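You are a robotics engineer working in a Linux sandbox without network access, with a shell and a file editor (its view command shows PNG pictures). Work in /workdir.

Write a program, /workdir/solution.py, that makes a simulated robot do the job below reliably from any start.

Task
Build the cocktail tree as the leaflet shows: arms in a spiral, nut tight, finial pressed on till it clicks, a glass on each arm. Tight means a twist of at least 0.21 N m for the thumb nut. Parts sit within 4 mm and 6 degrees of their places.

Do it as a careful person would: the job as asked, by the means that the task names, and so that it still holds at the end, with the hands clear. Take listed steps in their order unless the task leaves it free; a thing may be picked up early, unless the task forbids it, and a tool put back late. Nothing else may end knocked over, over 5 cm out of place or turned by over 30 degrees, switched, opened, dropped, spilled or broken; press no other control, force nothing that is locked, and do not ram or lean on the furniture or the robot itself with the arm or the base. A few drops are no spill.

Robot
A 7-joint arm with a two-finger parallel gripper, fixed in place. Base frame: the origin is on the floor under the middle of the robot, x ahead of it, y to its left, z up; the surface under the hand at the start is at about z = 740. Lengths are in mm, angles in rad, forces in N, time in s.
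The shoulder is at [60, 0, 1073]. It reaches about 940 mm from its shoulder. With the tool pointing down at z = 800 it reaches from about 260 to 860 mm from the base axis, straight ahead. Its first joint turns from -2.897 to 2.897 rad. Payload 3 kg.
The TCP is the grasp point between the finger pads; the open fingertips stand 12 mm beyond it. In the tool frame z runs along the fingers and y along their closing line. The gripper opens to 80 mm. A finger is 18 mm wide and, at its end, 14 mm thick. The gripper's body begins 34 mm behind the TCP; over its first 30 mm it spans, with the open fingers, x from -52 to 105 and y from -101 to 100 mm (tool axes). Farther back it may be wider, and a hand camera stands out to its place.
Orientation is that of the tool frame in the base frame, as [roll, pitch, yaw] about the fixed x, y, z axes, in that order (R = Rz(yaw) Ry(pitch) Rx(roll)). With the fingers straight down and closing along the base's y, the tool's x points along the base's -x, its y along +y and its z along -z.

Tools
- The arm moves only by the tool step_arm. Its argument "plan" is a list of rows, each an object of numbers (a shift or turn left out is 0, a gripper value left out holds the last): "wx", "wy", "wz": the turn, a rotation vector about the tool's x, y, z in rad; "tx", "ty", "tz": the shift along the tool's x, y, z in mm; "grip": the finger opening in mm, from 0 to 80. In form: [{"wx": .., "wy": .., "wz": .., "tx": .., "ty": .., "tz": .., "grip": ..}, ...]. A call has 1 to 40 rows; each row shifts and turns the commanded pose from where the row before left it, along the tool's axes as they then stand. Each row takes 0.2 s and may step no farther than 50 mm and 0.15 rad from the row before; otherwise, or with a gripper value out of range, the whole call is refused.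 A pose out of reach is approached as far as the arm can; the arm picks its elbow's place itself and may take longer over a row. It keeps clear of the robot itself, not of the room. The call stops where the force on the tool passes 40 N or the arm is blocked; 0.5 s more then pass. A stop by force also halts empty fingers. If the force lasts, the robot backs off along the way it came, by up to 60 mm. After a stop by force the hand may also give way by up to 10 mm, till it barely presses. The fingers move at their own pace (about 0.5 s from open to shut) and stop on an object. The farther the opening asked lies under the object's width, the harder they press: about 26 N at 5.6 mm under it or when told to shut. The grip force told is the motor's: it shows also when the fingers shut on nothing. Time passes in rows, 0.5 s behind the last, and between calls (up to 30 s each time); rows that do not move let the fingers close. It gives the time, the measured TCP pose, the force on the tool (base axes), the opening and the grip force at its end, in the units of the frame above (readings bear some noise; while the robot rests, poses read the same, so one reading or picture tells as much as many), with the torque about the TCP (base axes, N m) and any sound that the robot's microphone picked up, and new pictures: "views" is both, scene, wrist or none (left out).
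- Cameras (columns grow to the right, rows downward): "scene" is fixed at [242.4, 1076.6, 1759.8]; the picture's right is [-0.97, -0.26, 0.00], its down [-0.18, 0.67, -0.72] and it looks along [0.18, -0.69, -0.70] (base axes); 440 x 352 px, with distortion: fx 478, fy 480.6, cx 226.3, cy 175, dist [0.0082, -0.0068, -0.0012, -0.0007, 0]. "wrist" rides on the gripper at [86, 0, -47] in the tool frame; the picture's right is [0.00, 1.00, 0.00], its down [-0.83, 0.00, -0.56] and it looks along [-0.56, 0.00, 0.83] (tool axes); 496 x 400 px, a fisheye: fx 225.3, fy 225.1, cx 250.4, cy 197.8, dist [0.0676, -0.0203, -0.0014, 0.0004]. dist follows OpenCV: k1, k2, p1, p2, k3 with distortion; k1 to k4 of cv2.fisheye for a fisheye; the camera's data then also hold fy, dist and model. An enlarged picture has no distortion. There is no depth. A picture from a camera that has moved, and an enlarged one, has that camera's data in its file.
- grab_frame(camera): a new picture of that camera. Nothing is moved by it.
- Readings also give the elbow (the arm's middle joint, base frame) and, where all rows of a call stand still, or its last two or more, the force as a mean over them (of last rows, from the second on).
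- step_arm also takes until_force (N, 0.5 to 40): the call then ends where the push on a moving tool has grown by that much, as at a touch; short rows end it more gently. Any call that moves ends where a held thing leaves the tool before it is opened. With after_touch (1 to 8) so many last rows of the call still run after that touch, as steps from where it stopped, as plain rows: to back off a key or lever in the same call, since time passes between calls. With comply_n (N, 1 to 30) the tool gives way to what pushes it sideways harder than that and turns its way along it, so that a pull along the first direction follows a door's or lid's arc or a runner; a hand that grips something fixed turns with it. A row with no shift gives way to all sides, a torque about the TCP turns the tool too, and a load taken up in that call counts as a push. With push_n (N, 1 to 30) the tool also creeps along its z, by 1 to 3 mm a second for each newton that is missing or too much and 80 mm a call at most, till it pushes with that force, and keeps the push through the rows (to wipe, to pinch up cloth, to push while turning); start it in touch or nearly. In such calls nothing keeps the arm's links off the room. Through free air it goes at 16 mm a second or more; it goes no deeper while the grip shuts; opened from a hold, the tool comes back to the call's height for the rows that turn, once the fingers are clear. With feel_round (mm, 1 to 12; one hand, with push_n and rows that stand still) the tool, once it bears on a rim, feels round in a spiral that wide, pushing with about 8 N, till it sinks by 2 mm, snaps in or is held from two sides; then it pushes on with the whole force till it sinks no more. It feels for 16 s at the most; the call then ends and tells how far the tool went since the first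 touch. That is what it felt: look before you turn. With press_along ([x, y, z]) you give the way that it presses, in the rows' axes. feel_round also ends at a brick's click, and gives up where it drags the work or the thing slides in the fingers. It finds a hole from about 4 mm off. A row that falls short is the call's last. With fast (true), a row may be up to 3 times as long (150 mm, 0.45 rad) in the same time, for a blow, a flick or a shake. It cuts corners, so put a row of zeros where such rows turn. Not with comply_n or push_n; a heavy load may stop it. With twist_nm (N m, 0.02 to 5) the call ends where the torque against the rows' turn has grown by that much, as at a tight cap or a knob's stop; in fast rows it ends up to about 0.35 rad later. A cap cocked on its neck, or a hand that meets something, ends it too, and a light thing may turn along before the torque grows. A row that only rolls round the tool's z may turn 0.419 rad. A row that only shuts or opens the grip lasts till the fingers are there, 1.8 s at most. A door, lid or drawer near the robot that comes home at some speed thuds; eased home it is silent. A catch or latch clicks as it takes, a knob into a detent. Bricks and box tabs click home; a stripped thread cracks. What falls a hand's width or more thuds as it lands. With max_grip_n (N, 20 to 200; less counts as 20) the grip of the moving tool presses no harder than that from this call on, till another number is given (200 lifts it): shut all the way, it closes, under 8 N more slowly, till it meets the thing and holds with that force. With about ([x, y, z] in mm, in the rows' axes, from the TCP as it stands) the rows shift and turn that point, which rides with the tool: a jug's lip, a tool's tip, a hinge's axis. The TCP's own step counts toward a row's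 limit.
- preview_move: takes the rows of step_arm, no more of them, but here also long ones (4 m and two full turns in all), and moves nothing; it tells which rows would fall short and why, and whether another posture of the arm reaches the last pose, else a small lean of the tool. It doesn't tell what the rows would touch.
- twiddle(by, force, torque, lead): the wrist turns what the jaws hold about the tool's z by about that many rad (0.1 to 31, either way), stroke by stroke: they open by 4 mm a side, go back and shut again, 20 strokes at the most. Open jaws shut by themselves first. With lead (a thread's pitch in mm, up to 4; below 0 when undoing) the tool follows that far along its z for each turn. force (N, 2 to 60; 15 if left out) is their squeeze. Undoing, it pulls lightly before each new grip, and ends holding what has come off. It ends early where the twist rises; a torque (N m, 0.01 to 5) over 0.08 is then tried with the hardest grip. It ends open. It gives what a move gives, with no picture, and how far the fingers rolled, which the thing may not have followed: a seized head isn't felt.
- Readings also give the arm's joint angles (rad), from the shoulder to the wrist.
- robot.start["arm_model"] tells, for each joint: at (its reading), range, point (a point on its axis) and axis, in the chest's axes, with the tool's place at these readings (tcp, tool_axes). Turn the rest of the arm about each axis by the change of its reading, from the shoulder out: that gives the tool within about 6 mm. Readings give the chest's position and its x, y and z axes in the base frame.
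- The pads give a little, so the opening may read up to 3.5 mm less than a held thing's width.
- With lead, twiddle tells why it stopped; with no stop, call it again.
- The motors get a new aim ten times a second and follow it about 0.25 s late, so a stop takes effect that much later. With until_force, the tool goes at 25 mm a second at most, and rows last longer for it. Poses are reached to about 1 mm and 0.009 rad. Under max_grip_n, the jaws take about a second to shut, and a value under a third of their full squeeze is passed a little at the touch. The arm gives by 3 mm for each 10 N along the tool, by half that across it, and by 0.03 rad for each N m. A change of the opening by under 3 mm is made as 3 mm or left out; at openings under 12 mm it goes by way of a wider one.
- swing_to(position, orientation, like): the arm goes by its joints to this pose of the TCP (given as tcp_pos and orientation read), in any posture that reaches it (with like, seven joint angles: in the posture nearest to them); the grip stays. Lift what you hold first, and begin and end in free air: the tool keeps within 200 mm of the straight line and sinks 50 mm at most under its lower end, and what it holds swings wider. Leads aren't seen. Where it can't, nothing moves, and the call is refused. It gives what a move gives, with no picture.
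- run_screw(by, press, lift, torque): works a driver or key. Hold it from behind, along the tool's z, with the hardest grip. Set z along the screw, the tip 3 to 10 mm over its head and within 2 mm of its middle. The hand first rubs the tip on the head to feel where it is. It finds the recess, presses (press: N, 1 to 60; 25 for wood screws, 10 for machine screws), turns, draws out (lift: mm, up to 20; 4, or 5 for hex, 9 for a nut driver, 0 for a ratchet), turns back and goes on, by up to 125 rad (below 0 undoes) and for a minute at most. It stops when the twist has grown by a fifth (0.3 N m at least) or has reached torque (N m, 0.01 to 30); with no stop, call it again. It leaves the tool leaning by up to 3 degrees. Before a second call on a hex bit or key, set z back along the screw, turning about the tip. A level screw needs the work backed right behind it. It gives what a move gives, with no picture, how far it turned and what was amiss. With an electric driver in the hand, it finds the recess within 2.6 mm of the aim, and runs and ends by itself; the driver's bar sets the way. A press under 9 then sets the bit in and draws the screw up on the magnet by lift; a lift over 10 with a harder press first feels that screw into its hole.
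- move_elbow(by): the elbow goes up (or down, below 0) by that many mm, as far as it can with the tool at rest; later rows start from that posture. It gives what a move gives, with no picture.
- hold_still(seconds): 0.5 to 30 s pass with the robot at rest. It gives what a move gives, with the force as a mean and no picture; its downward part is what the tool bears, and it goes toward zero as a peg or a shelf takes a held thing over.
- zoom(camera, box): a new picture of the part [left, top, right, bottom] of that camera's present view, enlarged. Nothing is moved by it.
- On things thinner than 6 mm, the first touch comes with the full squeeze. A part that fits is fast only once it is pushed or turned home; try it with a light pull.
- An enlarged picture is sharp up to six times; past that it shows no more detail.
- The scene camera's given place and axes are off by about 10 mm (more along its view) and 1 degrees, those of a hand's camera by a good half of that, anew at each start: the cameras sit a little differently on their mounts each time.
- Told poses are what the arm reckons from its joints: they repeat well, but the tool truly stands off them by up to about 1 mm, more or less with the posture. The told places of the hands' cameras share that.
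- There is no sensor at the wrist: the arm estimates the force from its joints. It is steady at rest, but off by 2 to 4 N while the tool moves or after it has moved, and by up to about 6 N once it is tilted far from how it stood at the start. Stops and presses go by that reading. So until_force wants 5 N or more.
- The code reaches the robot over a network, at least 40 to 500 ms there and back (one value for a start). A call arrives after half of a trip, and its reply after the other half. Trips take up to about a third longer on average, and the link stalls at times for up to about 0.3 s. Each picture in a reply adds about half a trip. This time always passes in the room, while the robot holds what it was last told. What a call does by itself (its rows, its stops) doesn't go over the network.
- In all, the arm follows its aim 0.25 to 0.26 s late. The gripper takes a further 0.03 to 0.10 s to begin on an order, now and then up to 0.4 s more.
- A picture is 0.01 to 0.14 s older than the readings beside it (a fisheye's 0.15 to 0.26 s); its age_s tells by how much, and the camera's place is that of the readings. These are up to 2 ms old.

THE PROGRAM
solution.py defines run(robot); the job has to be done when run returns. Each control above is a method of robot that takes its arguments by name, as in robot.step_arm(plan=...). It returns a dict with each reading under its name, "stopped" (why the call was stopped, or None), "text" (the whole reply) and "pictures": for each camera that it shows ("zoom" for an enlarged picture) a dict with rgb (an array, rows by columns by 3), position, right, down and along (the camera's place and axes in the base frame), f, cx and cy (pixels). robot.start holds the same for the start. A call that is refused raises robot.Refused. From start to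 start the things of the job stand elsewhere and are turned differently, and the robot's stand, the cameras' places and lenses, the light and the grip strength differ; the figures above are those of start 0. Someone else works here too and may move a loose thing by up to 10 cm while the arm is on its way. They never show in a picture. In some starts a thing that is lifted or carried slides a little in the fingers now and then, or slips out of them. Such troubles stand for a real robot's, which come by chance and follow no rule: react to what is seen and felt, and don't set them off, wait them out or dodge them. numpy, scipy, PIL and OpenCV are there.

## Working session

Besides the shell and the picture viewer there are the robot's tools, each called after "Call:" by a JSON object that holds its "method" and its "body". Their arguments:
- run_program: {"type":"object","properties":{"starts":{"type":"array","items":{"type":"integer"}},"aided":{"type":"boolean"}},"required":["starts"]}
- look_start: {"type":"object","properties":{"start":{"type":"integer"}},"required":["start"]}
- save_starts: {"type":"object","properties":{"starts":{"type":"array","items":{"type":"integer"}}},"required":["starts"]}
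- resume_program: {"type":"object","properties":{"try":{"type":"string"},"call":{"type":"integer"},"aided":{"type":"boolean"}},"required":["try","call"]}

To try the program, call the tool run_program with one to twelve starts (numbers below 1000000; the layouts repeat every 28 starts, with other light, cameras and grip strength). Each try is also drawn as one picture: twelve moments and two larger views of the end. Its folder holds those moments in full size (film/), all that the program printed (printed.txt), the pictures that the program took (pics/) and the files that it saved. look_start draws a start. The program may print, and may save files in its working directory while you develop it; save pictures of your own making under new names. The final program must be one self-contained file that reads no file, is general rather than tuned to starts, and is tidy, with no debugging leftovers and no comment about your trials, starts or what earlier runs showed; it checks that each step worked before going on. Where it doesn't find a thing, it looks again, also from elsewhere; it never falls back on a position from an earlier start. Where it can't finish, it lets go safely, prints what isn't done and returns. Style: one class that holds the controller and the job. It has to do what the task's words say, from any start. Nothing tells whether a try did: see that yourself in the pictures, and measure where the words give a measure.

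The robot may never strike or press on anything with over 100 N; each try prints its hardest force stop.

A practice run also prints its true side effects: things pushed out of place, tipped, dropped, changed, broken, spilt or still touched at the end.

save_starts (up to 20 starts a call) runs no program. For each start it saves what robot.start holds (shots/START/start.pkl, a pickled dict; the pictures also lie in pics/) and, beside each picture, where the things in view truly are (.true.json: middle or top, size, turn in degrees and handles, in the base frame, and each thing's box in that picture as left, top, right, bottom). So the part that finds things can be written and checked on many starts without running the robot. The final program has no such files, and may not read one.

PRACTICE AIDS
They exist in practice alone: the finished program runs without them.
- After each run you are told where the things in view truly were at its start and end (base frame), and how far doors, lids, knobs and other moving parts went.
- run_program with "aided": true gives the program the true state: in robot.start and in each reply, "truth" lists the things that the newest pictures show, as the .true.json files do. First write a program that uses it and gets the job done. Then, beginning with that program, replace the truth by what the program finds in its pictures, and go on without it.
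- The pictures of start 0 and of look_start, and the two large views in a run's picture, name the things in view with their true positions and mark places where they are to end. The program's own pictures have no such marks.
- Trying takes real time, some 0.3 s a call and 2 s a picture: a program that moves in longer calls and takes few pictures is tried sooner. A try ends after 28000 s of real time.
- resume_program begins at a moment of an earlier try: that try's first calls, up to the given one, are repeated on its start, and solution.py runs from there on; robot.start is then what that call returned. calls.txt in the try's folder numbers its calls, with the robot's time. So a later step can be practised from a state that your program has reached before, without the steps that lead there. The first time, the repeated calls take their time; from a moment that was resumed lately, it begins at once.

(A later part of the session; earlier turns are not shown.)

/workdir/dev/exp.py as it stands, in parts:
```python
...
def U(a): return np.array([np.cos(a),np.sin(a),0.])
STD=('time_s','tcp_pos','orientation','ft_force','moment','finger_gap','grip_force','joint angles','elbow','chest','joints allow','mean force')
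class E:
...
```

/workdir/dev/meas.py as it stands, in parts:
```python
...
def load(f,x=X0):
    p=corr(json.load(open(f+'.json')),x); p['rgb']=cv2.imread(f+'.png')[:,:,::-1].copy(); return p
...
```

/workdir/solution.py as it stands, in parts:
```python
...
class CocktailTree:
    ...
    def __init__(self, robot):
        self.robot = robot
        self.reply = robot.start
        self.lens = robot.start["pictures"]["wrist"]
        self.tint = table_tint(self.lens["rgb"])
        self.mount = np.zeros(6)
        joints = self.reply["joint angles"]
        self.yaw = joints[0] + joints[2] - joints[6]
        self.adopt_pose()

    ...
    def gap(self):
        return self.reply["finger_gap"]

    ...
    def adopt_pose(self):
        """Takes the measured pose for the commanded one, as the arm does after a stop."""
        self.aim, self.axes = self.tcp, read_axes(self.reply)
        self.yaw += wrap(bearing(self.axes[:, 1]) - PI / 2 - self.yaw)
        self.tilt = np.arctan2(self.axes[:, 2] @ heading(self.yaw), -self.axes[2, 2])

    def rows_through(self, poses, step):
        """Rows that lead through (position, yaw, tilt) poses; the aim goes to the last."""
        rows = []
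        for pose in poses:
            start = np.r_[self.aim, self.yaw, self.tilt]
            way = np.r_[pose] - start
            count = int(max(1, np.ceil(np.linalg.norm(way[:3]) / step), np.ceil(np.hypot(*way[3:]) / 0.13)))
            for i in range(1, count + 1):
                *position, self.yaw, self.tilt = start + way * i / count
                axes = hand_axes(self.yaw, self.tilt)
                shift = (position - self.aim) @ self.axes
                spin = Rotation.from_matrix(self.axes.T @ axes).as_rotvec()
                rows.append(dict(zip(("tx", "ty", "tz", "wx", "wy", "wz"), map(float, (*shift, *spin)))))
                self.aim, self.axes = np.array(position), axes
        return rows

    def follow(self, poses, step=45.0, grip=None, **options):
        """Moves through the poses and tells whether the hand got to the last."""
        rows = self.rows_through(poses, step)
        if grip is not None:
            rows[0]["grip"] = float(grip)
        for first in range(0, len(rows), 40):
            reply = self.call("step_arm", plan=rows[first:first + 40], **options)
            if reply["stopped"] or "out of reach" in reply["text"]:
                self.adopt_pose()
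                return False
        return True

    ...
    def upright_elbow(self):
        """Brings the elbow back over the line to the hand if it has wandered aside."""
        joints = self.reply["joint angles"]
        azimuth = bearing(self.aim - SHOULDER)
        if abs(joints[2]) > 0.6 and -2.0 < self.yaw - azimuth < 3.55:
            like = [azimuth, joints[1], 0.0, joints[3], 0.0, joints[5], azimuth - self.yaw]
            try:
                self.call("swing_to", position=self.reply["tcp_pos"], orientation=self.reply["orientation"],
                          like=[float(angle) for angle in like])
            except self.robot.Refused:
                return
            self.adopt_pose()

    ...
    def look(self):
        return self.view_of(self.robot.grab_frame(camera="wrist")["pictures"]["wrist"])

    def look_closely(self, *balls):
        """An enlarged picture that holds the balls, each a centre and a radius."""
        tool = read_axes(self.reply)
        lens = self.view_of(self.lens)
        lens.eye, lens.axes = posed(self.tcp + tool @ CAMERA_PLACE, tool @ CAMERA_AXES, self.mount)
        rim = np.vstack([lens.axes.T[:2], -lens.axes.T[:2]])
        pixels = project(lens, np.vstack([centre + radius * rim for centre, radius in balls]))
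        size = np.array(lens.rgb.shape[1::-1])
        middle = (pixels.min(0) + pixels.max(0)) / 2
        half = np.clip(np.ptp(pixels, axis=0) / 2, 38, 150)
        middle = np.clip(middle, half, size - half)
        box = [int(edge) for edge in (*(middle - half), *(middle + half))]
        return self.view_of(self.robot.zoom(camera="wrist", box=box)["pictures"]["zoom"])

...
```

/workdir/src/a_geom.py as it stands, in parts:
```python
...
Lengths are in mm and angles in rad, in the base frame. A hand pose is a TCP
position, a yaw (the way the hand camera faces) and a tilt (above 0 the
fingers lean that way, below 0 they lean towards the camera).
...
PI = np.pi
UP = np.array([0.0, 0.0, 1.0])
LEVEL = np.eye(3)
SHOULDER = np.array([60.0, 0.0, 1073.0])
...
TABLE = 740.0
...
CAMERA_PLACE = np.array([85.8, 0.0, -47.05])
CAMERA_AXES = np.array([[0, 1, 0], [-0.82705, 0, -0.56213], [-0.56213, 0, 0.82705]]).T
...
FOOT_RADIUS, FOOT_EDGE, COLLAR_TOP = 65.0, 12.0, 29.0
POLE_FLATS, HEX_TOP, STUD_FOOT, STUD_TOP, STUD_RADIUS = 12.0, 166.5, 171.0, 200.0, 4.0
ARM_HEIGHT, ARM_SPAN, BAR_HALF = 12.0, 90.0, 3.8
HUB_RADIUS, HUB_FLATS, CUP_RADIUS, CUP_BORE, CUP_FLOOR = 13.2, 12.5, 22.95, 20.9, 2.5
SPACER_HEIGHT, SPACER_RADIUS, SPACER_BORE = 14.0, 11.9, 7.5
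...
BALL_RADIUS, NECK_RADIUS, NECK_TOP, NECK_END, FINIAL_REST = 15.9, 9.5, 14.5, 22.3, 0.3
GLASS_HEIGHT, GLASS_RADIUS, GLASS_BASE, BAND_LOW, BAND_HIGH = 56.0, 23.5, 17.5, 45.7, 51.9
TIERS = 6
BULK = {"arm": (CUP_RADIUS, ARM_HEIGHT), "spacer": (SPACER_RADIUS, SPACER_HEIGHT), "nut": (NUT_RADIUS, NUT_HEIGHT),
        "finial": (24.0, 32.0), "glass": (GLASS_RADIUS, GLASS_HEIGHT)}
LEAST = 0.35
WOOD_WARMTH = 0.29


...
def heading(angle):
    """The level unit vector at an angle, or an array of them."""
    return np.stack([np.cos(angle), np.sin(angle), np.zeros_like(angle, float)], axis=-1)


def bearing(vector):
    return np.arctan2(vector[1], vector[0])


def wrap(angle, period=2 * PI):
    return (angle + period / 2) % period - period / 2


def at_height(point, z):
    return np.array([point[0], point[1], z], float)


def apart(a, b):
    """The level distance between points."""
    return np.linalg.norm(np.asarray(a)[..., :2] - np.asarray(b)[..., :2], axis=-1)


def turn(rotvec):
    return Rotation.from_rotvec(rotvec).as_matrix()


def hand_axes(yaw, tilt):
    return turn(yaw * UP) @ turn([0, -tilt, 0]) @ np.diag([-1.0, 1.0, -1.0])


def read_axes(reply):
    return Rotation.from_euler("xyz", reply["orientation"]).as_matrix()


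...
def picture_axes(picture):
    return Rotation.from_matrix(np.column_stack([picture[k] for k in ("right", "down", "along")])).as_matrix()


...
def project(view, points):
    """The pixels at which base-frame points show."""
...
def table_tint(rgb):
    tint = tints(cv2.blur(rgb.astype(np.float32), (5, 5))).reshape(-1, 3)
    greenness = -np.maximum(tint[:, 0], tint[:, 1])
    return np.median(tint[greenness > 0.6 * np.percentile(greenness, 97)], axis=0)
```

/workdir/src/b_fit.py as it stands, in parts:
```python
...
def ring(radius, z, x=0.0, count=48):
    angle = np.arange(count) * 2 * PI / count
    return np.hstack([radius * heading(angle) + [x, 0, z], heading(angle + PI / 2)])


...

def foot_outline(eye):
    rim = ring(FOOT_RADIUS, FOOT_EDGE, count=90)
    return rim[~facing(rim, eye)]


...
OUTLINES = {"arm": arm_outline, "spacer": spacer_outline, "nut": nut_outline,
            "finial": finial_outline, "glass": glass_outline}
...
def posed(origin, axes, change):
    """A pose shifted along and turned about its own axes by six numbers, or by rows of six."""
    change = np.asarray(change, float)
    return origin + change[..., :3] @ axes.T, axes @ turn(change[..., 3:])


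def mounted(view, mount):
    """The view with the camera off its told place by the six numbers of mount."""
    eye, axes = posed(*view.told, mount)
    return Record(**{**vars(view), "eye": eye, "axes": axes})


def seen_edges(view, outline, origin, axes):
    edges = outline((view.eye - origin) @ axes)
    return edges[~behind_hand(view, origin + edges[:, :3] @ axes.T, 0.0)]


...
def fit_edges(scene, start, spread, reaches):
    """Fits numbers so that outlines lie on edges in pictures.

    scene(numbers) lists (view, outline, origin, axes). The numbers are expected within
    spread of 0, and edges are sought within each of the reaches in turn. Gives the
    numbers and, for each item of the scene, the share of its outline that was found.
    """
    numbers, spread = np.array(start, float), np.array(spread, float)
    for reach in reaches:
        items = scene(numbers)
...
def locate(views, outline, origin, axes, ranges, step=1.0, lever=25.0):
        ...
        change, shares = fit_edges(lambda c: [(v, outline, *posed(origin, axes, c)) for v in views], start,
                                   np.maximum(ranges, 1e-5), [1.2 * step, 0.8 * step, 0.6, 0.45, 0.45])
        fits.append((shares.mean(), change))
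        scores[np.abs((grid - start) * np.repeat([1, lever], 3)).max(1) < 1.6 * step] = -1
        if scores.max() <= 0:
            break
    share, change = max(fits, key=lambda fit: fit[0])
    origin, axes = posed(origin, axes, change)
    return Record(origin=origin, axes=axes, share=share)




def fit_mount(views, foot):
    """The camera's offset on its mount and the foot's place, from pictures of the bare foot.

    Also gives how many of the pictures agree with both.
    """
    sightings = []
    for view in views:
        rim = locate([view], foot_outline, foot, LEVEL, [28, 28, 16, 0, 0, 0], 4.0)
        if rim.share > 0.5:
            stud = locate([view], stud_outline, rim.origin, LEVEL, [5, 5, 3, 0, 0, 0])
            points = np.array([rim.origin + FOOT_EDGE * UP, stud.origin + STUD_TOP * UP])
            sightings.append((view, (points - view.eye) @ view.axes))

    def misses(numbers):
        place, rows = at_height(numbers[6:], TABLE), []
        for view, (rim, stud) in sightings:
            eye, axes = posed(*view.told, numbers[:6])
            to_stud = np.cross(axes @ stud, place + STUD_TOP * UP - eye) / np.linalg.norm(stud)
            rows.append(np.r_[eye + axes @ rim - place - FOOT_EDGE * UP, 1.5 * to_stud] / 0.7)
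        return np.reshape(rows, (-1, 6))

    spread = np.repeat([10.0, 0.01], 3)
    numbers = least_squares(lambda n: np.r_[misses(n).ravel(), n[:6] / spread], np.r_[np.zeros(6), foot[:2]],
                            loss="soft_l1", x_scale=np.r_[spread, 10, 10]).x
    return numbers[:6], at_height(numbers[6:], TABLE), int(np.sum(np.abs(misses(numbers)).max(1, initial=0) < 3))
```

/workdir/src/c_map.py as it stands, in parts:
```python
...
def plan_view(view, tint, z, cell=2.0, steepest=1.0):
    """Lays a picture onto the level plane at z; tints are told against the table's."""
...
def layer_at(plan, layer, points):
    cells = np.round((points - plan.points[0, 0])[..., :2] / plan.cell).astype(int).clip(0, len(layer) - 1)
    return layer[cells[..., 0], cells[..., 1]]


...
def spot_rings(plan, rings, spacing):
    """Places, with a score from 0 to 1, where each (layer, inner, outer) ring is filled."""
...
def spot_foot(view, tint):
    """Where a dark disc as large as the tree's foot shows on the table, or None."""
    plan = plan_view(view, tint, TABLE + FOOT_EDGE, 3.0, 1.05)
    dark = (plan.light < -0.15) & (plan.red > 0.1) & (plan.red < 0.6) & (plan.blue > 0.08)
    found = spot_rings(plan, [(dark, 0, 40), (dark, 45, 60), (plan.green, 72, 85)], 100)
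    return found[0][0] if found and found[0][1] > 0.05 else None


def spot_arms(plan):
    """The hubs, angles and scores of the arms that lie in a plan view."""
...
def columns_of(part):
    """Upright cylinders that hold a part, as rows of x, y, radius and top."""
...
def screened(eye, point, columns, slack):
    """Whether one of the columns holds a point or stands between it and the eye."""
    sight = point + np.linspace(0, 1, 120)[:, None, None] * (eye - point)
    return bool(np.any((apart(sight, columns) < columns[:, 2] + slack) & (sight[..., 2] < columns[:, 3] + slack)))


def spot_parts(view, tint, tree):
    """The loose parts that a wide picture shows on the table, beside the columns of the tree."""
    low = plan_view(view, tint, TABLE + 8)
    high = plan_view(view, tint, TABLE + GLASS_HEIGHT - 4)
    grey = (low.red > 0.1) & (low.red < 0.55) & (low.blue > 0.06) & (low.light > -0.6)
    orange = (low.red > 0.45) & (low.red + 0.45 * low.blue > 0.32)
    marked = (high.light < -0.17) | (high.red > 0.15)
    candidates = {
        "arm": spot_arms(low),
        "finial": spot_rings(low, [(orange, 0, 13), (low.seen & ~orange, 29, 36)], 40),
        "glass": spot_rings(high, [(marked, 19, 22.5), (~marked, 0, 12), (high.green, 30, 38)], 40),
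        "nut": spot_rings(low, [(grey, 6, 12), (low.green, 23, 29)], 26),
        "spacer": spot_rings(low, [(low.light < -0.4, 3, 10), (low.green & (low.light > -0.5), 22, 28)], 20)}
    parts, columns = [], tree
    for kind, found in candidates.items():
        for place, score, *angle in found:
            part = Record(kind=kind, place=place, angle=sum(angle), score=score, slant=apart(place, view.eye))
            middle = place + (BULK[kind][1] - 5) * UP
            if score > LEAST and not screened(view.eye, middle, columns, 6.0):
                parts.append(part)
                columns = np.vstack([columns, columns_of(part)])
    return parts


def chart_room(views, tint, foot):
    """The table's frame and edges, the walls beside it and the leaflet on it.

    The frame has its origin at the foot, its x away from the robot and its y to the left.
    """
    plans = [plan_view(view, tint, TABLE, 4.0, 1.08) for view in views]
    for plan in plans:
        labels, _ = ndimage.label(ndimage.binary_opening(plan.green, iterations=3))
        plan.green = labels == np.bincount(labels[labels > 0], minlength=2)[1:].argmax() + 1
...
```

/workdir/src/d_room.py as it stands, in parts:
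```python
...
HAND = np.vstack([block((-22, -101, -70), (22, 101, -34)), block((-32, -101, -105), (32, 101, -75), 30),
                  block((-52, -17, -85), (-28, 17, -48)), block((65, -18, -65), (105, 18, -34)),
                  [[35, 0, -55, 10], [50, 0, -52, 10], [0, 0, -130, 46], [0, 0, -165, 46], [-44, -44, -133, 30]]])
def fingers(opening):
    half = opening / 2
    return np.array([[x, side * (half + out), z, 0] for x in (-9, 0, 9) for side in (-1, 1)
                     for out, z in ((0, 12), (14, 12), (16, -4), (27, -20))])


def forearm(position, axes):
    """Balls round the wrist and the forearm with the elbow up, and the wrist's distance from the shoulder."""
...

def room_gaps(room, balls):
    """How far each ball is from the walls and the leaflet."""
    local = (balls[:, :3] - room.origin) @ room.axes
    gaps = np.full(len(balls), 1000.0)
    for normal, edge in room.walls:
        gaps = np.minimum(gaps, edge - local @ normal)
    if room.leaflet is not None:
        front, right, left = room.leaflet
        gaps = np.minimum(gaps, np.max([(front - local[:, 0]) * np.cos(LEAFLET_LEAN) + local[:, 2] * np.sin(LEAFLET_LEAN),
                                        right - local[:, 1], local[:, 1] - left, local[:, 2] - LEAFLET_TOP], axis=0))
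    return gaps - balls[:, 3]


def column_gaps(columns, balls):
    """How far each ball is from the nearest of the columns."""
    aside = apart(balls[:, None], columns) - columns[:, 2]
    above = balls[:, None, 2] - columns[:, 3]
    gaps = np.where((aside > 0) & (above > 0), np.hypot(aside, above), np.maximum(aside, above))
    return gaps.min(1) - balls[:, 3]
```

View /workdir/start0/pics/000_scene.png

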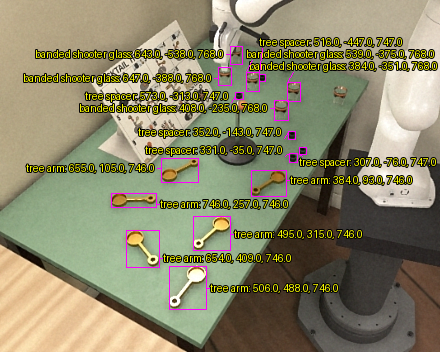

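View /workdir/start0/pics/000_wrist.png

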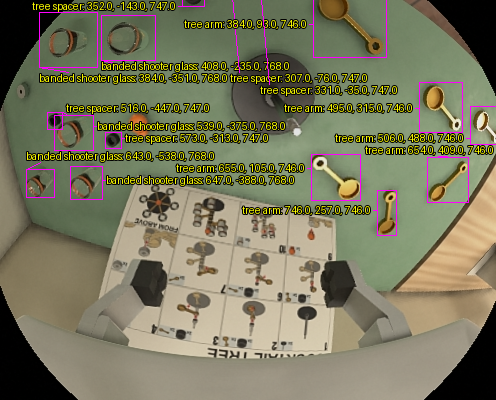

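```bash
cd /workdir; python3 - <<'EOF'
import re
a=open('src/a_geom.py').read()
a=a.replace('''LEAST = 0.35
WOOD_WARMTH = 0.29
''','''STEPS = ([(kind, tier) for tier in range(TIERS) for kind in ("arm", "spacer")][:-1]
         + [("nut", TIERS - 1), ("finial", TIERS - 1)] + [("glass", tier) for tier in range(TIERS)])

# How parts are held: the jaws' opening, the part's width, the TCP's height above the
# table, the yaws from the part's own direction and the tilts that let it go on the tree.
ALL_ROUND = np.arange(24) * PI / 12
GRIPS = {"arm": Record(opening=30, width=7.5, height=15.0, yaws=[PI], tilts=(0.175, 0.26)),
         "spacer": Record(opening=45, width=23.0, height=13.5, yaws=ALL_ROUND, tilts=(0.0, 0.15, -0.15, 0.3, -0.3)),
         "nut": Record(opening=50, width=29.0, height=15.0, yaws=ALL_ROUND[1::2], tilts=(0.0,)),
         "finial": Record(opening=54, width=31.0, height=BALL_RADIUS, yaws=[PI], tilts=(-0.6, -0.45, -0.75)),
         "glass": Record(opening=68, width=45.5, height=46.0, yaws=ALL_ROUND, tilts=(0.0, 0.15, 0.3))}
SPARE_TILTS = (0.0, 0.15, -0.15, 0.3, -0.3, -0.5, -0.65, -0.8)
ARM_GRIP = 56.0
REACH, LEAST_CLEARANCE = 706.0, 6.0

# Seeing: the least score of a spotted part, the least share of a found outline, and the
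# places (along, across, facing) about the foot from which the table is looked over.
LEAST_SCORE, LEAST_SHARE, WOOD_WARMTH = 0.35, 0.5, 0.29
LOOKOUTS = ((-40, 130, 1.57), (-40, -130, -1.57), (60, 400, 1.57), (60, -400, -1.57), (230, 330, 0.6),
            (200, -330, -0.6), (-150, 330, 0.0), (-150, -330, 0.0), (-130, 0, 0.0), (100, 0, 3.0))
''')
a=a.replace('''def hand_axes(yaw, tilt):''','''def workable(yaw, position):
    """The same yaw, within the turn that the wrist can make at a position."""
    middle = bearing(position - SHOULDER) + PI / 4
    return middle + wrap(yaw - middle)


def hand_axes(yaw, tilt):''')
open('src/a_geom.py','w').write(a)

c=open('src/c_map.py').read()
i=c.index('def spot_parts'); j=c.index('def chart_room')
c=c[:i]+'''def overlap(a, b):
    a, b = columns_of(a), columns_of(b)
    return bool(np.any(apart(a[:, None], b) < 0.6 * (a[:, None, 2] + b[:, 2])))


def spot_parts(view, tint, tree, known):
    """The known loose parts, brought up to date by a wide picture; tree holds the tree's columns."""
    low = plan_view(view, tint, TABLE + 8)
    high = plan_view(view, tint, TABLE + GLASS_HEIGHT - 4)
    grey = (low.red > 0.1) & (low.red < 0.55) & (low.blue > 0.06) & (low.light > -0.6)
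    orange = (low.red > 0.45) & (low.red + 0.45 * low.blue > 0.32)
    marked = (high.light < -0.17) | (high.red > 0.15)
    candidates = {
        "arm": spot_arms(low),
        "finial": spot_rings(low, [(orange, 0, 13), (low.seen & ~orange, 29, 36)], 40),
        "glass": spot_rings(high, [(marked, 19, 22.5), (~marked, 0, 12), (high.green, 30, 38)], 40),
        "nut": spot_rings(low, [(grey, 6, 12), (low.green, 23, 29)], 26),
        "spacer": spot_rings(low, [(low.light < -0.4, 3, 10), (low.green & (low.light > -0.5), 22, 28)], 20)}
    fresh, columns = [], tree
    for kind, found in candidates.items():
        for place, score, *angle in found:
            part = Record(kind=kind, place=place, angle=sum(angle), score=score, slant=apart(place, view.eye))
            if score > LEAST_SCORE and not screened(view.eye, place + (BULK[kind][1] - 5) * UP, columns, 6.0):
                fresh.append(part)
                columns = np.vstack([columns, columns_of(part)])

    parts = list(fresh)
    for old in known:
        plan, radii = (high, [17, 21, 25]) if old.kind == "glass" else (low, [5, 8, 11])
        rims = old.place + heading(ALL_ROUND)[:, None] * np.array(radii)[:, None]
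        gone = layer_at(plan, plan.green & (plan.light > -0.17), rims).mean() > 0.9
        twin = next((new for new in fresh if new.kind == old.kind and overlap(new, old)), None)
        if twin is None:
            parts += [] if gone else [old]
        elif twin.slant > old.slant + 80 and apart(twin.place, old.place) < 15:
            twin.place, twin.angle, twin.slant, twin.score = old.place, old.angle, old.slant, max(old.score, twin.score)
    kept = []
    for part in sorted(parts, key=lambda p: -p.score - 0.3 * (p.kind in ("arm", "finial"))):
        if not any(overlap(part, other) for other in kept):
            kept.append(part)
    return kept


'''+c[j:]
open('src/c_map.py','w').write(c)

b=open('src/b_fit.py').read()
b=b.replace("share=share)\n\n\n\n\ndef fit_mount","share=share)\n\n\ndef fit_mount")
b=b.replace('''def fit_mount(views, foot):''','''def lying_finial(angle):
    """The axes of a finial that lies with its neck towards an angle."""
    return turn(angle * UP) @ turn([0, FINIAL_REST - PI / 2, 0])


def frame_of(part):
    """The origin and axes of a part's outline."""
    if part.kind == "finial":
        return part.place + BALL_RADIUS * UP, lying_finial(part.angle)
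    return part.place, turn(part.angle * UP)


def locate_part(view, part):
    """Fits the outline of a loose part near its known place; gives its place, angle and share."""
    origin, axes = frame_of(part)
    if part.kind == "finial":
        ball = locate([view], ball_outline, origin, LEVEL, [12, 12, 0.5, 0, 0, 0], 1.5)
        fit = max((locate([view], finial_outline, ball.origin, lying_finial(angle), [0.3, 0.9, 0.9, 0.3, 0.04, 0], lever=18)
                   for angle in ALL_ROUND[::2]), key=lambda fit: fit.share)
        return at_height(fit.origin, TABLE), bearing(-fit.axes[:, 2]), fit.share
    spin, lever = {"arm": (0.12, 60), "nut": (0.27, 15)}.get(part.kind, (0, 25))
    fit = locate([view], OUTLINES[part.kind], origin, axes, [10, 10, 0.5, 0, 0, spin], 1.6, lever)
    return at_height(fit.origin, TABLE), bearing(fit.axes[:, 0]), fit.share


def fit_mount(views, foot):''')
open('src/b_fit.py','w').write(b)

d=open('src/d_room.py').read()
d=d.replace('''def room_gaps(room, balls):''','''def placed(balls, position, axes):
    return np.column_stack([position + balls[:, :3] @ axes.T, balls[:, 3]])


def room_gaps(room, balls):''')
d+='''

def clear_lift(columns, balls, margin=22.0):
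    """How far the balls must rise to pass over the columns, and over a glass anywhere."""
    near = apart(balls[:, None], columns) < columns[:, 2] + balls[:, None, 3] + margin
    tops = np.where(near, columns[:, 3], 0).max(1).clip(TABLE + GLASS_HEIGHT)
    return np.max(tops + margin + balls[:, 3] - balls[:, 2])


def fingertip_height(tilt):
    """The TCP's height above a surface that the fingertips just clear."""
    return 1.5 + 12 * np.cos(tilt) + 9 * abs(np.sin(tilt))


def grip_place(part, yaw, tilt):
    """Where the TCP goes to take a part from the table."""
    height = max(GRIPS[part.kind].height, fingertip_height(tilt))
    if part.kind == "arm":
        return part.place + ARM_GRIP * heading(part.angle) + height * UP
    above = max(0.0, height - BULK[part.kind][1] + 5)
    return part.place - above * np.tan(tilt) * heading(yaw) + height * UP


'''
open('src/d_room.py','w').write(d)
EOF
cat > src/e_ctl.py <<'EOF'
class CocktailTree:
    """The controller and the job. A setback raises RuntimeError, and the step is tried anew."""

    def __init__(self, robot):
        self.robot = robot
        self.reply = robot.start
        self.lens = robot.start["pictures"]["wrist"]
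        self.tint = table_tint(self.lens["rgb"])
        self.mount = np.zeros(6)
        self.foot = None
        self.first_angle = 0.0
        self.room = Record(walls=[], leaflet=None)
        self.parts, self.doubted, self.built = [], [], []
        self.held = None
        joints = self.reply["joint angles"]
        self.yaw = joints[0] + joints[2] - joints[6]
        self.adopt_pose()

    # ---------------------------------------------------------------- motion

    @property
    def tcp(self):
        return np.array(self.reply["tcp_pos"], float)

    @property
    def gap(self):
        return self.reply["finger_gap"]

    def call(self, control, **arguments):
        self.reply = getattr(self.robot, control)(**arguments)
        return self.reply

    def adopt_pose(self):
        """Takes the measured pose for the commanded one, as the arm does after a stop."""
        self.aim, self.axes = self.tcp, read_axes(self.reply)
        self.yaw += wrap(bearing(self.axes[:, 1]) - PI / 2 - self.yaw)
        self.tilt = np.arctan2(self.axes[:, 2] @ heading(self.yaw), -self.axes[2, 2])

    def rows_through(self, poses, step):
        """Rows that lead through (position, yaw, tilt) poses; the aim goes to the last."""
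        rows = []
        for pose in poses:
            start = np.r_[self.aim, self.yaw, self.tilt]
            way = np.r_[pose] - start
            count = int(max(1, np.ceil(np.linalg.norm(way[:3]) / step), np.ceil(np.hypot(*way[3:]) / 0.13)))
            for i in range(1, count + 1):
                *position, self.yaw, self.tilt = start + way * i / count
                axes = hand_axes(self.yaw, self.tilt)
                shift = (position - self.aim) @ self.axes
                spin = Rotation.from_matrix(self.axes.T @ axes).as_rotvec()
                rows.append(dict(zip(("tx", "ty", "tz", "wx", "wy", "wz"), map(float, (*shift, *spin)))))
                self.aim, self.axes = np.array(position), axes
        return rows

    def follow(self, poses, step=45.0, grip=None, **options):
        """Moves through the poses and tells whether the hand got to the last."""
        rows = self.rows_through(poses, step)
        if grip is not None:
            rows[0]["grip"] = float(grip)
        for first in range(0, len(rows), 40):
            reply = self.call("step_arm", plan=rows[first:first + 40], **options)
            if reply["stopped"] or "out of reach" in reply["text"]:
                self.adopt_pose()
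                return False
        return True

    def move(self, position, yaw=None, tilt=None, **options):
        return self.follow([(position, self.yaw if yaw is None else yaw, self.tilt if tilt is None else tilt)], **options)

    def rise(self, height, **options):
        return self.move(self.aim + height * UP, **options)

    def lower_to(self, z, force=8.0):
        """Goes straight down to a height; tells whether it got there without a touch."""
        return self.move(at_height(self.aim, z), step=5.0, until_force=force)

    def set_grip(self, opening):
        self.call("step_arm", plan=[{"grip": float(opening)}])

    def body_at(self, position, yaw, tilt, opening, load=None):
        """The balls of the hand, its load and the forearm at a pose, and how far the arm is stretched."""
        axes = hand_axes(yaw, tilt)
        limb, span = forearm(position, axes)
        carried = [HAND, fingers(opening)] + ([] if load is None else [load.balls])
        return np.vstack([placed(np.vstack(carried), position, axes), limb]), span

    def clearance(self, position, yaw, tilt, opening, columns):
        """How far the robot at a pose is from the columns, the room and the ends of its reach."""
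        balls, span = self.body_at(position, yaw, tilt, opening)
        twist = abs(yaw - bearing(position - SHOULDER) - PI / 4)
        return min(column_gaps(columns, balls).min(), room_gaps(self.room, balls).min() - 6, REACH - span,
                   apart(position, SHOULDER) - 215, 12 + 30 * max(0.0, 2.9 - twist))

    def travel(self, position, yaw, tilt, grip=None):
        """Goes to a pose in an arc about the robot, away from the walls and over all that stands in the way."""
        columns = self.obstacles()
        opening = max(self.gap, grip or 0)
        ends = np.array([[apart(p, SHOULDER), bearing(p - SHOULDER), p[2], *angles]
                         for p, *angles in ((self.aim, self.yaw, self.tilt), (position, yaw, tilt))])
        count = int(np.ceil(max(apart(self.aim, position) / 36, np.linalg.norm(np.diff(ends[:, 3:], axis=0)) / 0.125, 1)))
        poses = []
        for i, (radius, azimuth, z, *angles) in enumerate(np.linspace(*ends, count + 1)):
            point = at_height(SHOULDER + radius * heading(azimuth), z)
            for _ in range(30):
                balls, span = self.body_at(point, *angles, opening, self.held)
                if i in (0, count) or (room_gaps(self.room, balls).min() > 25 and span < REACH):
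                    break
                inward = at_height(SHOULDER + 350 * heading(bearing(self.foot - SHOULDER)), z) - point
                point = point + 8 * inward / np.linalg.norm(inward)
            poses.append((point + max(0.0, clear_lift(columns, balls)) * UP, *angles))
        heights = ndimage.maximum_filter1d([pose[0][2] for pose in poses], 3)
        poses = [(at_height(point, z), *angles) for (point, *angles), z in zip(poses, heights)]
        arrived = self.follow(poses + [(position, yaw, tilt)], grip=grip)
        self.check_hold()
        if not arrived:
            raise RuntimeError("the arm was stopped on its way")

    def upright_elbow(self):
        """Brings the elbow back over the line to the hand if it has wandered aside."""
        joints = self.reply["joint angles"]
        azimuth = bearing(self.aim - SHOULDER)
        if abs(joints[2]) > 0.6 and -2.0 < self.yaw - azimuth < 3.55:
            like = [azimuth, joints[1], 0.0, joints[3], 0.0, joints[5], azimuth - self.yaw]
            try:
                self.call("swing_to", position=self.reply["tcp_pos"], orientation=self.reply["orientation"],
                          like=[float(angle) for angle in like])
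            except self.robot.Refused:
                return
            self.adopt_pose()

    # ---------------------------------------------------------------- seeing

    def view_of(self, picture):
        told = np.array(picture["position"], float), picture_axes(picture)
        tool = told[1] @ CAMERA_AXES.T
        rgb = picture["rgb"].astype(np.float32)
        view = Record(told=told, tool=tool, tcp=told[0] - tool @ CAMERA_PLACE, gap=self.gap, rgb=rgb,
                      tone=cv2.GaussianBlur(np.sqrt(rgb), (0, 0), 0.8),
                      focus=np.array([picture["f"], picture.get("fy", picture["f"])]),
                      centre=np.array([picture["cx"], picture["cy"]]),
                      dist=picture["dist"] if picture.get("model") == "fisheye" else None)
        return mounted(view, self.mount)

    def look(self):
        return self.view_of(self.robot.grab_frame(camera="wrist")["pictures"]["wrist"])

    def look_closely(self, *balls):
        """An enlarged picture that holds the balls, each a centre and a radius."""
        tool = read_axes(self.reply)
        lens = self.view_of(self.lens)
        lens.eye, lens.axes = posed(self.tcp + tool @ CAMERA_PLACE, tool @ CAMERA_AXES, self.mount)
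        rim = np.vstack([lens.axes.T[:2], -lens.axes.T[:2]])
        pixels = project(lens, np.vstack([centre + radius * rim for centre, radius in balls]))
        size = np.array(lens.rgb.shape[1::-1])
        middle = (pixels.min(0) + pixels.max(0)) / 2
        half = np.clip(np.ptp(pixels, axis=0) / 2, 38, 150)
        middle = np.clip(middle, half, size - half)
        box = [int(edge) for edge in (*(middle - half), *(middle + half))]
        return self.view_of(self.robot.zoom(camera="wrist", box=box)["pictures"]["zoom"])

    def look_at_part(self, kind, origin, axes, slack):
        """An enlarged picture of a part at a pose, with some room about it."""
        radius, height = BULK[kind]
        if kind == "arm":
            return self.look_closely((origin + axes @ [0, 0, 6], HUB_RADIUS + slack),
                                     (origin + axes @ [ARM_SPAN, 0, 6], CUP_RADIUS + slack))
        middle = origin + (kind != "finial") * height / 2 * axes[:, 2]
        return self.look_closely((middle, np.hypot(radius, height / 2) + slack))

    def bring_camera(self, point, back, z, yaw, tilt):
        """Takes the camera to a level distance behind a point, with the TCP at a height."""
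        self.travel(at_height(point - back * heading(yaw) - hand_axes(yaw, tilt) @ CAMERA_PLACE, z), yaw, tilt)

    def take_stock(self):
        view = self.look()
        self.parts = spot_parts(view, self.tint, self.tree(self.built), self.parts)
        return view

    # -------------------------------------------------- the tree and the table

    def seat(self, kind, tier):
        """Where a part belongs on the tree."""
        angle = self.first_angle + tier * 2 * PI / TIERS
        place = self.foot + (COLLAR_TOP + tier * (ARM_HEIGHT + SPACER_HEIGHT)) * UP
        shift = {"arm": 0 * UP, "spacer": ARM_HEIGHT * UP, "nut": ARM_HEIGHT * UP, "finial": (ARM_HEIGHT + 45) * UP,
                 "glass": ARM_SPAN * heading(angle) + CUP_FLOOR * UP}[kind]
        return Record(kind=kind, place=place + shift, angle=angle)

    def tree(self, steps):
        """The columns of the tree with these steps done."""
        x, y, _ = self.foot
        return np.vstack([[x, y, FOOT_RADIUS, TABLE + FOOT_EDGE + 6], [x, y, HUB_RADIUS, TABLE + STUD_TOP],
                          *[columns_of(self.seat(*step)) for step in steps]])

    def obstacles(self, besides=None):
        return np.vstack([self.tree(self.built), *[columns_of(part) for part in self.parts if part is not besides]])

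    def find_foot(self):
        """Spots the tree's foot, from further places if need be."""
        foot = spot_foot(self.view_of(self.lens), self.tint)
        self.move(at_height(self.aim, max(self.aim[2], TABLE + 310)))
        for azimuth in (0.0, 0.4, -0.4, 0.0):
            if foot is None:
                self.move(at_height(SHOULDER + 400 * heading(azimuth), TABLE + 340), azimuth, -0.2)
                foot = spot_foot(self.look(), self.tint)
        if foot is None:
            raise RuntimeError("the tree's foot is not in sight")
        self.foot = foot
        self.upright_elbow()

    def calibrate(self):
        """Finds how the camera sits on its mount, and the foot's exact place, from all round the foot."""
        azimuth = bearing(self.foot - SHOULDER)
        views = []
        for spin, back, height in ((-1.7, 95, 270), (0, 12, 260), (0, 130, 320), (1.7, 95, 270), (2.6, 10, 260)):
            self.bring_camera(self.foot, back, TABLE + height, azimuth + spin, 0.0)
            views.append(self.look_closely((self.foot + 8 * UP, 90), (self.foot + 190 * UP, 30)))
        mount, foot, agreeing = fit_mount(views, self.foot)
        if agreeing < 4:
            self.foot = foot if agreeing > 1 else self.foot
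            raise RuntimeError("the pictures of the foot do not agree")
        self.mount, self.foot = mount, foot

    def read_hexagon(self):
        """Lets the first arm point along that flat of the pole which best faces the robot."""
        home = bearing(SHOULDER - self.foot)
        self.bring_camera(self.foot, 0, TABLE + STUD_TOP + 70, self.yaw, -0.2)
        view = self.look_closely((self.foot + HEX_TOP * UP, 15))
        stud = locate([view], stud_outline, self.foot, LEVEL, [4, 4, 0.2, 0, 0, 0], 0.7)
        fit = locate([view], hexagon_outline, stud.origin, LEVEL, [0.3, 0.3, 0, 0, 0, 0.55], 0.5, 7)
        if fit.share < 0.35:
            self.bring_camera(self.foot, 0, self.aim[2], workable(self.yaw + 1.2, self.foot), -0.2)
            raise RuntimeError("the pole's flats are not to be seen")
        self.first_angle = home + wrap(bearing(fit.axes[:, 0]) - home, PI / 3)

    def look_out(self, along, across, facing):
        """Takes stock from high above a place that is given in the table's frame."""
        point = self.room.origin + self.room.axes @ [along, np.clip(across, self.room.low[1] + 180, self.room.high[1] - 180), 0]
        point = SHOULDER + min(apart(point, SHOULDER), 680) * heading(bearing(point - SHOULDER))
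        self.travel(at_height(point, TABLE + 310), bearing(self.room.axes[:, 0]) + facing, -0.3, grip=80)
        return self.take_stock()

    def survey(self):
        """Charts the room and lists the loose parts."""
        self.room = Record(origin=self.foot, axes=turn(bearing(self.foot - SHOULDER) * UP), low=[-200, -320],
                           high=[200, 320], walls=[], leaflet=None)
        views = []
        for lookout in LOOKOUTS:
            views.append(self.look_out(*lookout))
            if len(views) > 1:
                self.room = chart_room(views, self.tint, self.foot)
            counted = all(len(self.loose(kind)) >= sum(step[0] == kind for step in STEPS) for kind in GRIPS)
            if len(views) >= 4 and counted:
                break

    def loose(self, kind):
        """The loose parts of a kind, nearest the tree first; doubtful ones come last."""
        def doubts(part):
            return sum(other.kind == kind and apart(other.place, part.place) < 15 for other in self.doubted)

        parts = [part for part in self.parts if part.kind == kind and doubts(part) < 2]
        return sorted(parts, key=lambda part: apart(columns_of(part), self.foot).min() + 1000 * doubts(part))

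    def search(self, kind):
        for lookout in LOOKOUTS:
            if not self.loose(kind):
                self.look_out(*lookout)
        if not self.loose(kind):
            self.doubted = []
            raise RuntimeError(f"no {kind} is in sight")

    # ---------------------------------------------------------- taking parts

    def best_grasp(self, part, columns, spare=False):
        """The clearest grasp that lets a part go on the tree, or else one that serves to shift it."""
        grip, grasps = GRIPS[part.kind], []
        yaws, tilts = (ALL_ROUND, SPARE_TILTS) if spare else (grip.yaws, grip.tilts)
        hook = spare and part.kind == "arm"
        opening = 0 if hook else grip.opening
        for tilt in tilts:
            for yaw in workable(part.angle + np.array(yaws), part.place):
                position = hook_place(part, yaw, tilt) if hook else grip_place(part, yaw, tilt)
                clearance = self.clearance(position, yaw, tilt, opening, columns)
                merit = min(clearance, 22) - 20 * abs(tilt - tilts[0]) - 1.5 * abs(yaw - self.yaw)
                grasps.append(Record(position=position, yaw=yaw, tilt=tilt, opening=opening, clearance=clearance,
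                                     spare=spare, merit=merit + 100 * min(clearance - LEAST_CLEARANCE, 0)))
        best = max(grasps, key=lambda grasp: grasp.merit)
        if spare or best.clearance >= LEAST_CLEARANCE:
            return best
        return max(best, self.best_grasp(part, columns, True), key=lambda grasp: grasp.clearance)

    def choose(self, kind):
        """The next part of a kind: the nearest that can be taken as it lies, if there is one."""
        self.search(kind)
        for part in self.loose(kind):
            grasp = self.best_grasp(part, self.obstacles(part))
            if not grasp.spare and grasp.clearance >= LEAST_CLEARANCE:
                return part
        return max(self.loose(kind), key=lambda part: min(self.best_grasp(part, self.obstacles(part)).clearance, 15))

    def reach_for(self, part):
        """Brings the hand over a part, looking on the way; gives the part as it now lies, and its grasp."""
        grasp = self.best_grasp(part, self.obstacles(part))
        if grasp.clearance < 0:
            self.doubted.append(part)
            raise RuntimeError(f"the hand has no room to take the {part.kind}")
        self.travel(at_height(grasp.position, TABLE + 175), grasp.yaw, grasp.tilt, grip=grasp.opening)
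        self.take_stock()
        near = [other for other in self.parts if other.kind == part.kind and apart(other.place, part.place) < 125]
        if not near:
            raise RuntimeError(f"the {part.kind} is no longer there")
        part = min(near, key=lambda other: apart(other.place, part.place))
        grasp = self.best_grasp(part, self.obstacles(part))
        for _ in range(3):
            if grasp.clearance < 0:
                break
            self.travel(grasp.position + 65 * UP, grasp.yaw, grasp.tilt, grip=grasp.opening)
            place, angle, share = locate_part(self.look_at_part(part.kind, *frame_of(part), 14), part)
            if share < LEAST_SHARE:
                self.doubted.append(part)
                raise RuntimeError(f"the {part.kind} is not where it seemed")
            part.place, part.angle, part.slant = place, angle, 0.0
            grasp = self.best_grasp(part, self.obstacles(part))
            if grasp.clearance >= 0 and np.hypot(grasp.yaw - self.yaw, grasp.tilt - self.tilt) < 0.35:
                return part, grasp
        raise RuntimeError(f"the hand has no room to take the {part.kind}")

    def descend(self, grasp):
        self.move(grasp.position + 45 * UP, grasp.yaw, grasp.tilt, grip=grasp.opening)
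        self.lower_to(grasp.position[2] + 4)
        if self.aim[2] > grasp.position[2] + 4.5 or not self.move(self.aim + grasp.position - self.tcp, until_force=10):
            raise RuntimeError("the fingers met something on their way down")

    def grab(self, part, grasp):
        self.descend(grasp)
        self.set_grip(0)
        if abs(self.gap - GRIPS[part.kind].width) > 4:
            self.set_grip(grasp.opening)
            raise RuntimeError(f"the fingers missed the {part.kind}")
        tool = read_axes(self.reply)
        origin, axes = frame_of(part)
        rims = np.vstack([ring(radius, TABLE, count=10)[:, :3] + [x, y, 0] for x, y, radius, _ in columns_of(part)])
        self.held = Record(kind=part.kind, angle=part.angle - self.yaw, width=self.gap, grasp=grasp,
                           origin=(origin - self.tcp) @ tool * [1, 0, 1], axes=tool.T @ axes,
                           balls=np.column_stack([(rims - self.tcp) @ tool, np.zeros(len(rims))]))
        self.parts = [other for other in self.parts if other is not part]

    def check_hold(self):
        if self.held is not None and self.gap < self.held.width - min(5.0, self.held.width / 2):
            kind, self.held = self.held.kind, None
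            raise RuntimeError(f"the {kind} slipped out of the fingers")

    def release(self, opening):
        self.set_grip(opening)
        self.held = None

    def open_spots(self, near):
        """Places on the table where the hand has room to work, the best first."""
        room = self.room
        grid = np.mgrid[room.low[0] + 70:room.high[0] - 140:25, room.low[1] + 140:room.high[1] - 140:25, :1]
        spots = room.origin + grid.reshape(3, -1).T @ room.axes.T
        spots = spots[(np.abs(apart(spots, SHOULDER) - 520) < 170) & (apart(spots, self.foot) > 240)]
        balls = np.column_stack([spots, np.zeros(len(spots))])
        free = np.minimum(column_gaps(self.obstacles(), balls), room_gaps(room, balls) - 40)
        return spots[np.argsort(0.1 * apart(spots, near) - free.clip(None, 130))]

    def put_down(self):
        """Sets the held part on an open spot, turned so that it is easy to take."""
        held, columns = self.held, self.obstacles()
        options = []
        for spot in self.open_spots(self.aim)[:60]:
            part = Record(kind=held.kind, place=spot, score=1.0, slant=0.0,
                          angle=bearing(spot - SHOULDER) + PI * (held.kind == "arm"))
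            yaw = workable(part.angle - held.angle, spot)
            if held.kind not in ("arm", "finial"):
                yaw = bearing(spot - SHOULDER)
            position = grip_place(part, yaw, held.grasp.tilt)
            later = self.best_grasp(part, np.vstack([columns, self.tree(STEPS)]))
            clearance = min(self.clearance(position, yaw, held.grasp.tilt, held.grasp.opening, columns),
                            later.clearance - 12 * later.spare)
            options.append((clearance, part, position, yaw))
            if clearance > 18:
                break
        _, part, position, yaw = max(options, key=lambda option: option[0])
        self.travel(position + 40 * UP, yaw, held.grasp.tilt)
        self.lower_to(position[2], 6.0)
        self.release(held.grasp.opening)
        self.rise(70)
        self.parts.append(part)

    def drag(self, arm, grasp):
        """Hooks the shut fingers into an arm's cup and draws it towards an open spot."""
        self.parts = [other for other in self.parts if other is not arm]
        columns, cup = self.obstacles(), arm.place + ARM_SPAN * heading(arm.angle)
        options = []
        for spot in self.open_spots(cup)[:60]:
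            shift = (spot - cup) * min(1.0, 170 / apart(spot, cup))
            track = np.array([[*point, 30.0] for point in np.linspace(cup, cup + shift, 10)])
            clearance = min(column_gaps(columns, track).min(), 20,
                            *[self.clearance(grasp.position + part * shift, grasp.yaw, grasp.tilt, 0, columns)
                              for part in (0.3, 0.65, 1.0)])
            options.append((clearance, shift))
        shift = max(options, key=lambda option: option[0])[1]
        self.descend(grasp)
        self.move(self.aim + shift, step=12.0, until_force=15)
        self.move(self.aim - 5 * shift / np.linalg.norm(shift))
        self.rise(160)
        self.take_stock()

    def take(self, kind):
        """Gets a part of a kind into the hand, first shifting it if it lies awkwardly."""
        for _ in range(4):
            part, grasp = self.reach_for(self.choose(kind))
            if grasp.spare and kind == "arm":
                self.drag(part, grasp)
                continue
            self.grab(part, grasp)
            if not grasp.spare:
                return
            self.put_down()
        raise RuntimeError(f"the {kind} cannot be brought to a handy place")

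    def make_room(self):
        """Shifts the parts that the growing tree would put out of the hand's reach."""
        for kind in GRIPS:
            turns = [i for i, step in enumerate(STEPS) if step[0] == kind]
            for part, index in zip(self.loose(kind), turns):
                now, later = (self.best_grasp(part, self.tree(STEPS[:count])) for count in (0, index))
                if later.clearance < min(12, now.clearance - 1):
                    part, grasp = self.reach_for(part)
                    if grasp.spare and kind == "arm":
                        self.drag(part, grasp)
                    else:
                        self.grab(part, grasp)
                        self.put_down()

    # -------------------------------------------------------- building the tree

    def held_frame(self):
        tool = read_axes(self.reply)
        return self.tcp + tool @ self.held.origin, tool @ self.held.axes

    def look_in_hand(self):
        """Measures how the part sits between the fingers; gives the angle by which it has tipped."""
        held = self.held
        origin, axes = self.held_frame()
        view = self.look_at_part(held.kind, origin, axes, 8)
        ranges, lever = ([5, 0.8, 6, 0.01, 0.12, 0.015], 50) if held.kind == "arm" else ([3, 0.8, 6, 0.02, 0.12, 0], 20)
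        fit = locate([view], OUTLINES[held.kind], origin, axes, ranges, 1.2, lever)
        if fit.share < 0.4:
            raise RuntimeError(f"the {held.kind} has shifted in the fingers")
        tool = read_axes(self.reply)
        held.origin, held.axes = (fit.origin - self.tcp) @ tool, tool.T @ fit.axes
        return np.arccos(min(1.0, fit.axes[:, 2] @ axes[:, 2]))

    def holding_pose(self, origin, yaw):
        """The hand pose that has the held part upright at a place; an arm takes its turn from yaw too."""
        tilt = np.arctan2(-self.held.axes[0, 2], -self.held.axes[2, 2])
        if self.held.kind == "arm":
            yaw -= wrap(bearing(hand_axes(0.0, tilt) @ self.held.axes[:, 0]) - PI)
        return origin - hand_axes(yaw, tilt) @ self.held.origin, yaw, tilt

    def align(self, origin, yaw):
        """Brings the held part upright to a place and works off the arm's own error."""
        self.move(*self.holding_pose(origin, yaw))
        for _ in range(3):
            miss = origin - self.held_frame()[0]
            if np.linalg.norm(miss[:2]) < 0.25:
                break
            self.move(self.aim + miss.clip(-2, 2))
        self.check_hold()

    def sink(self, z, force):
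        """Lowers the held part to a height or a touch; gives how far above that height it is."""
        self.lower_to(self.aim[2] + z - self.held_frame()[0][2], force)
        self.check_hold()
        return self.held_frame()[0][2] - z

    def sight_stud(self, yaw):
        """Measures the stud's place with the hand turned as it will be when it works there."""
        position, yaw, tilt = self.holding_pose(self.foot + (STUD_TOP + 28) * UP, yaw)
        self.bring_camera(self.foot, 15, position[2], yaw, tilt)
        view = self.look_closely((self.foot + STUD_TOP * UP, 16))
        fit = locate([view], stud_outline, self.foot, LEVEL, [7, 7, 0.2, 0, 0, 0], 0.7)
        if fit.share < 0.4:
            raise RuntimeError("the stud is not where it was")
        self.foot = at_height(fit.origin, TABLE)

    def over_stud(self, yaw):
        self.sight_stud(yaw)
        self.look_in_hand()
        self.move(*self.holding_pose(self.foot + (STUD_TOP + 28) * UP, yaw))
        self.align(self.foot + (STUD_TOP + 4) * UP, yaw)

    def fit_arm(self, seat):
        yaw = workable(seat.angle + PI, self.foot)
        self.over_stud(yaw)
        if self.sink(TABLE + STUD_FOOT + 3, 8.0) > 2 or self.look_in_hand() > 0.05:
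            raise RuntimeError("the arm's hub caught on the stud")
        self.align(self.foot + (STUD_FOOT + 3) * UP, yaw)
        if self.sink(TABLE + HEX_TOP - 7, 10.0) > 2 or self.look_in_hand() > 0.05:
            raise RuntimeError("the arm's hub caught on the pole")
        self.sink(seat.place[2] + 0.5, 12.0)
        self.release(GRIPS["arm"].opening)
        self.rise(60)

    def fit_spacer(self, seat):
        self.over_stud(bearing(self.foot - SHOULDER))
        self.lower_to(TABLE + STUD_TOP - 29.5, 10.0)
        self.check_hold()
        if self.held_frame()[0][2] > TABLE + STUD_FOOT + 3:
            raise RuntimeError("the spacer caught on the stud")
        self.release(GRIPS["spacer"].opening)
        self.rise(60)

    def is_seated(self, seat):
        """Whether a part shows at its seat."""
        axes = turn(seat.angle * UP)
        view = self.look_at_part(seat.kind, seat.place, axes, 10)
        spin = 0.05 if seat.kind == "arm" else 0
        fit = locate([view], OUTLINES[seat.kind], seat.place, axes, [1.5, 1.5, 5, 0, spin, spin], 1.2, 50)
        return fit.share > 0.35 and np.linalg.norm(fit.origin - seat.place) < 3.5

    def do_step(self, kind, tier):
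        if self.held is None:
            self.take(kind)
        {"arm": self.fit_arm, "spacer": self.fit_spacer}[kind](self.seat(kind, tier))
        if not self.is_seated(self.seat(kind, tier)):
            raise RuntimeError(f"the {kind} is not on its seat")
        self.built.append((kind, tier))

    def recover(self):
        """Draws the hand up and out of a setback, and looks at the table."""
        if self.foot is None:
            return
        self.rise(max(0.0, TABLE + (STUD_TOP + 45 if apart(self.aim, self.foot) < 130 else 180) - self.aim[2]))
        if self.held is None and self.room.walls:
            self.take_stock()

    def persist(self, action, *arguments):
        for attempt in range(6):
            try:
                return action(*arguments)
            except RuntimeError as setback:
                if attempt == 5:
                    raise
                print(f"Trying again: {setback}.")
                self.recover()

    def build(self):
        try:
            for action in (self.find_foot, self.calibrate, self.read_hexagon, self.survey, self.make_room):
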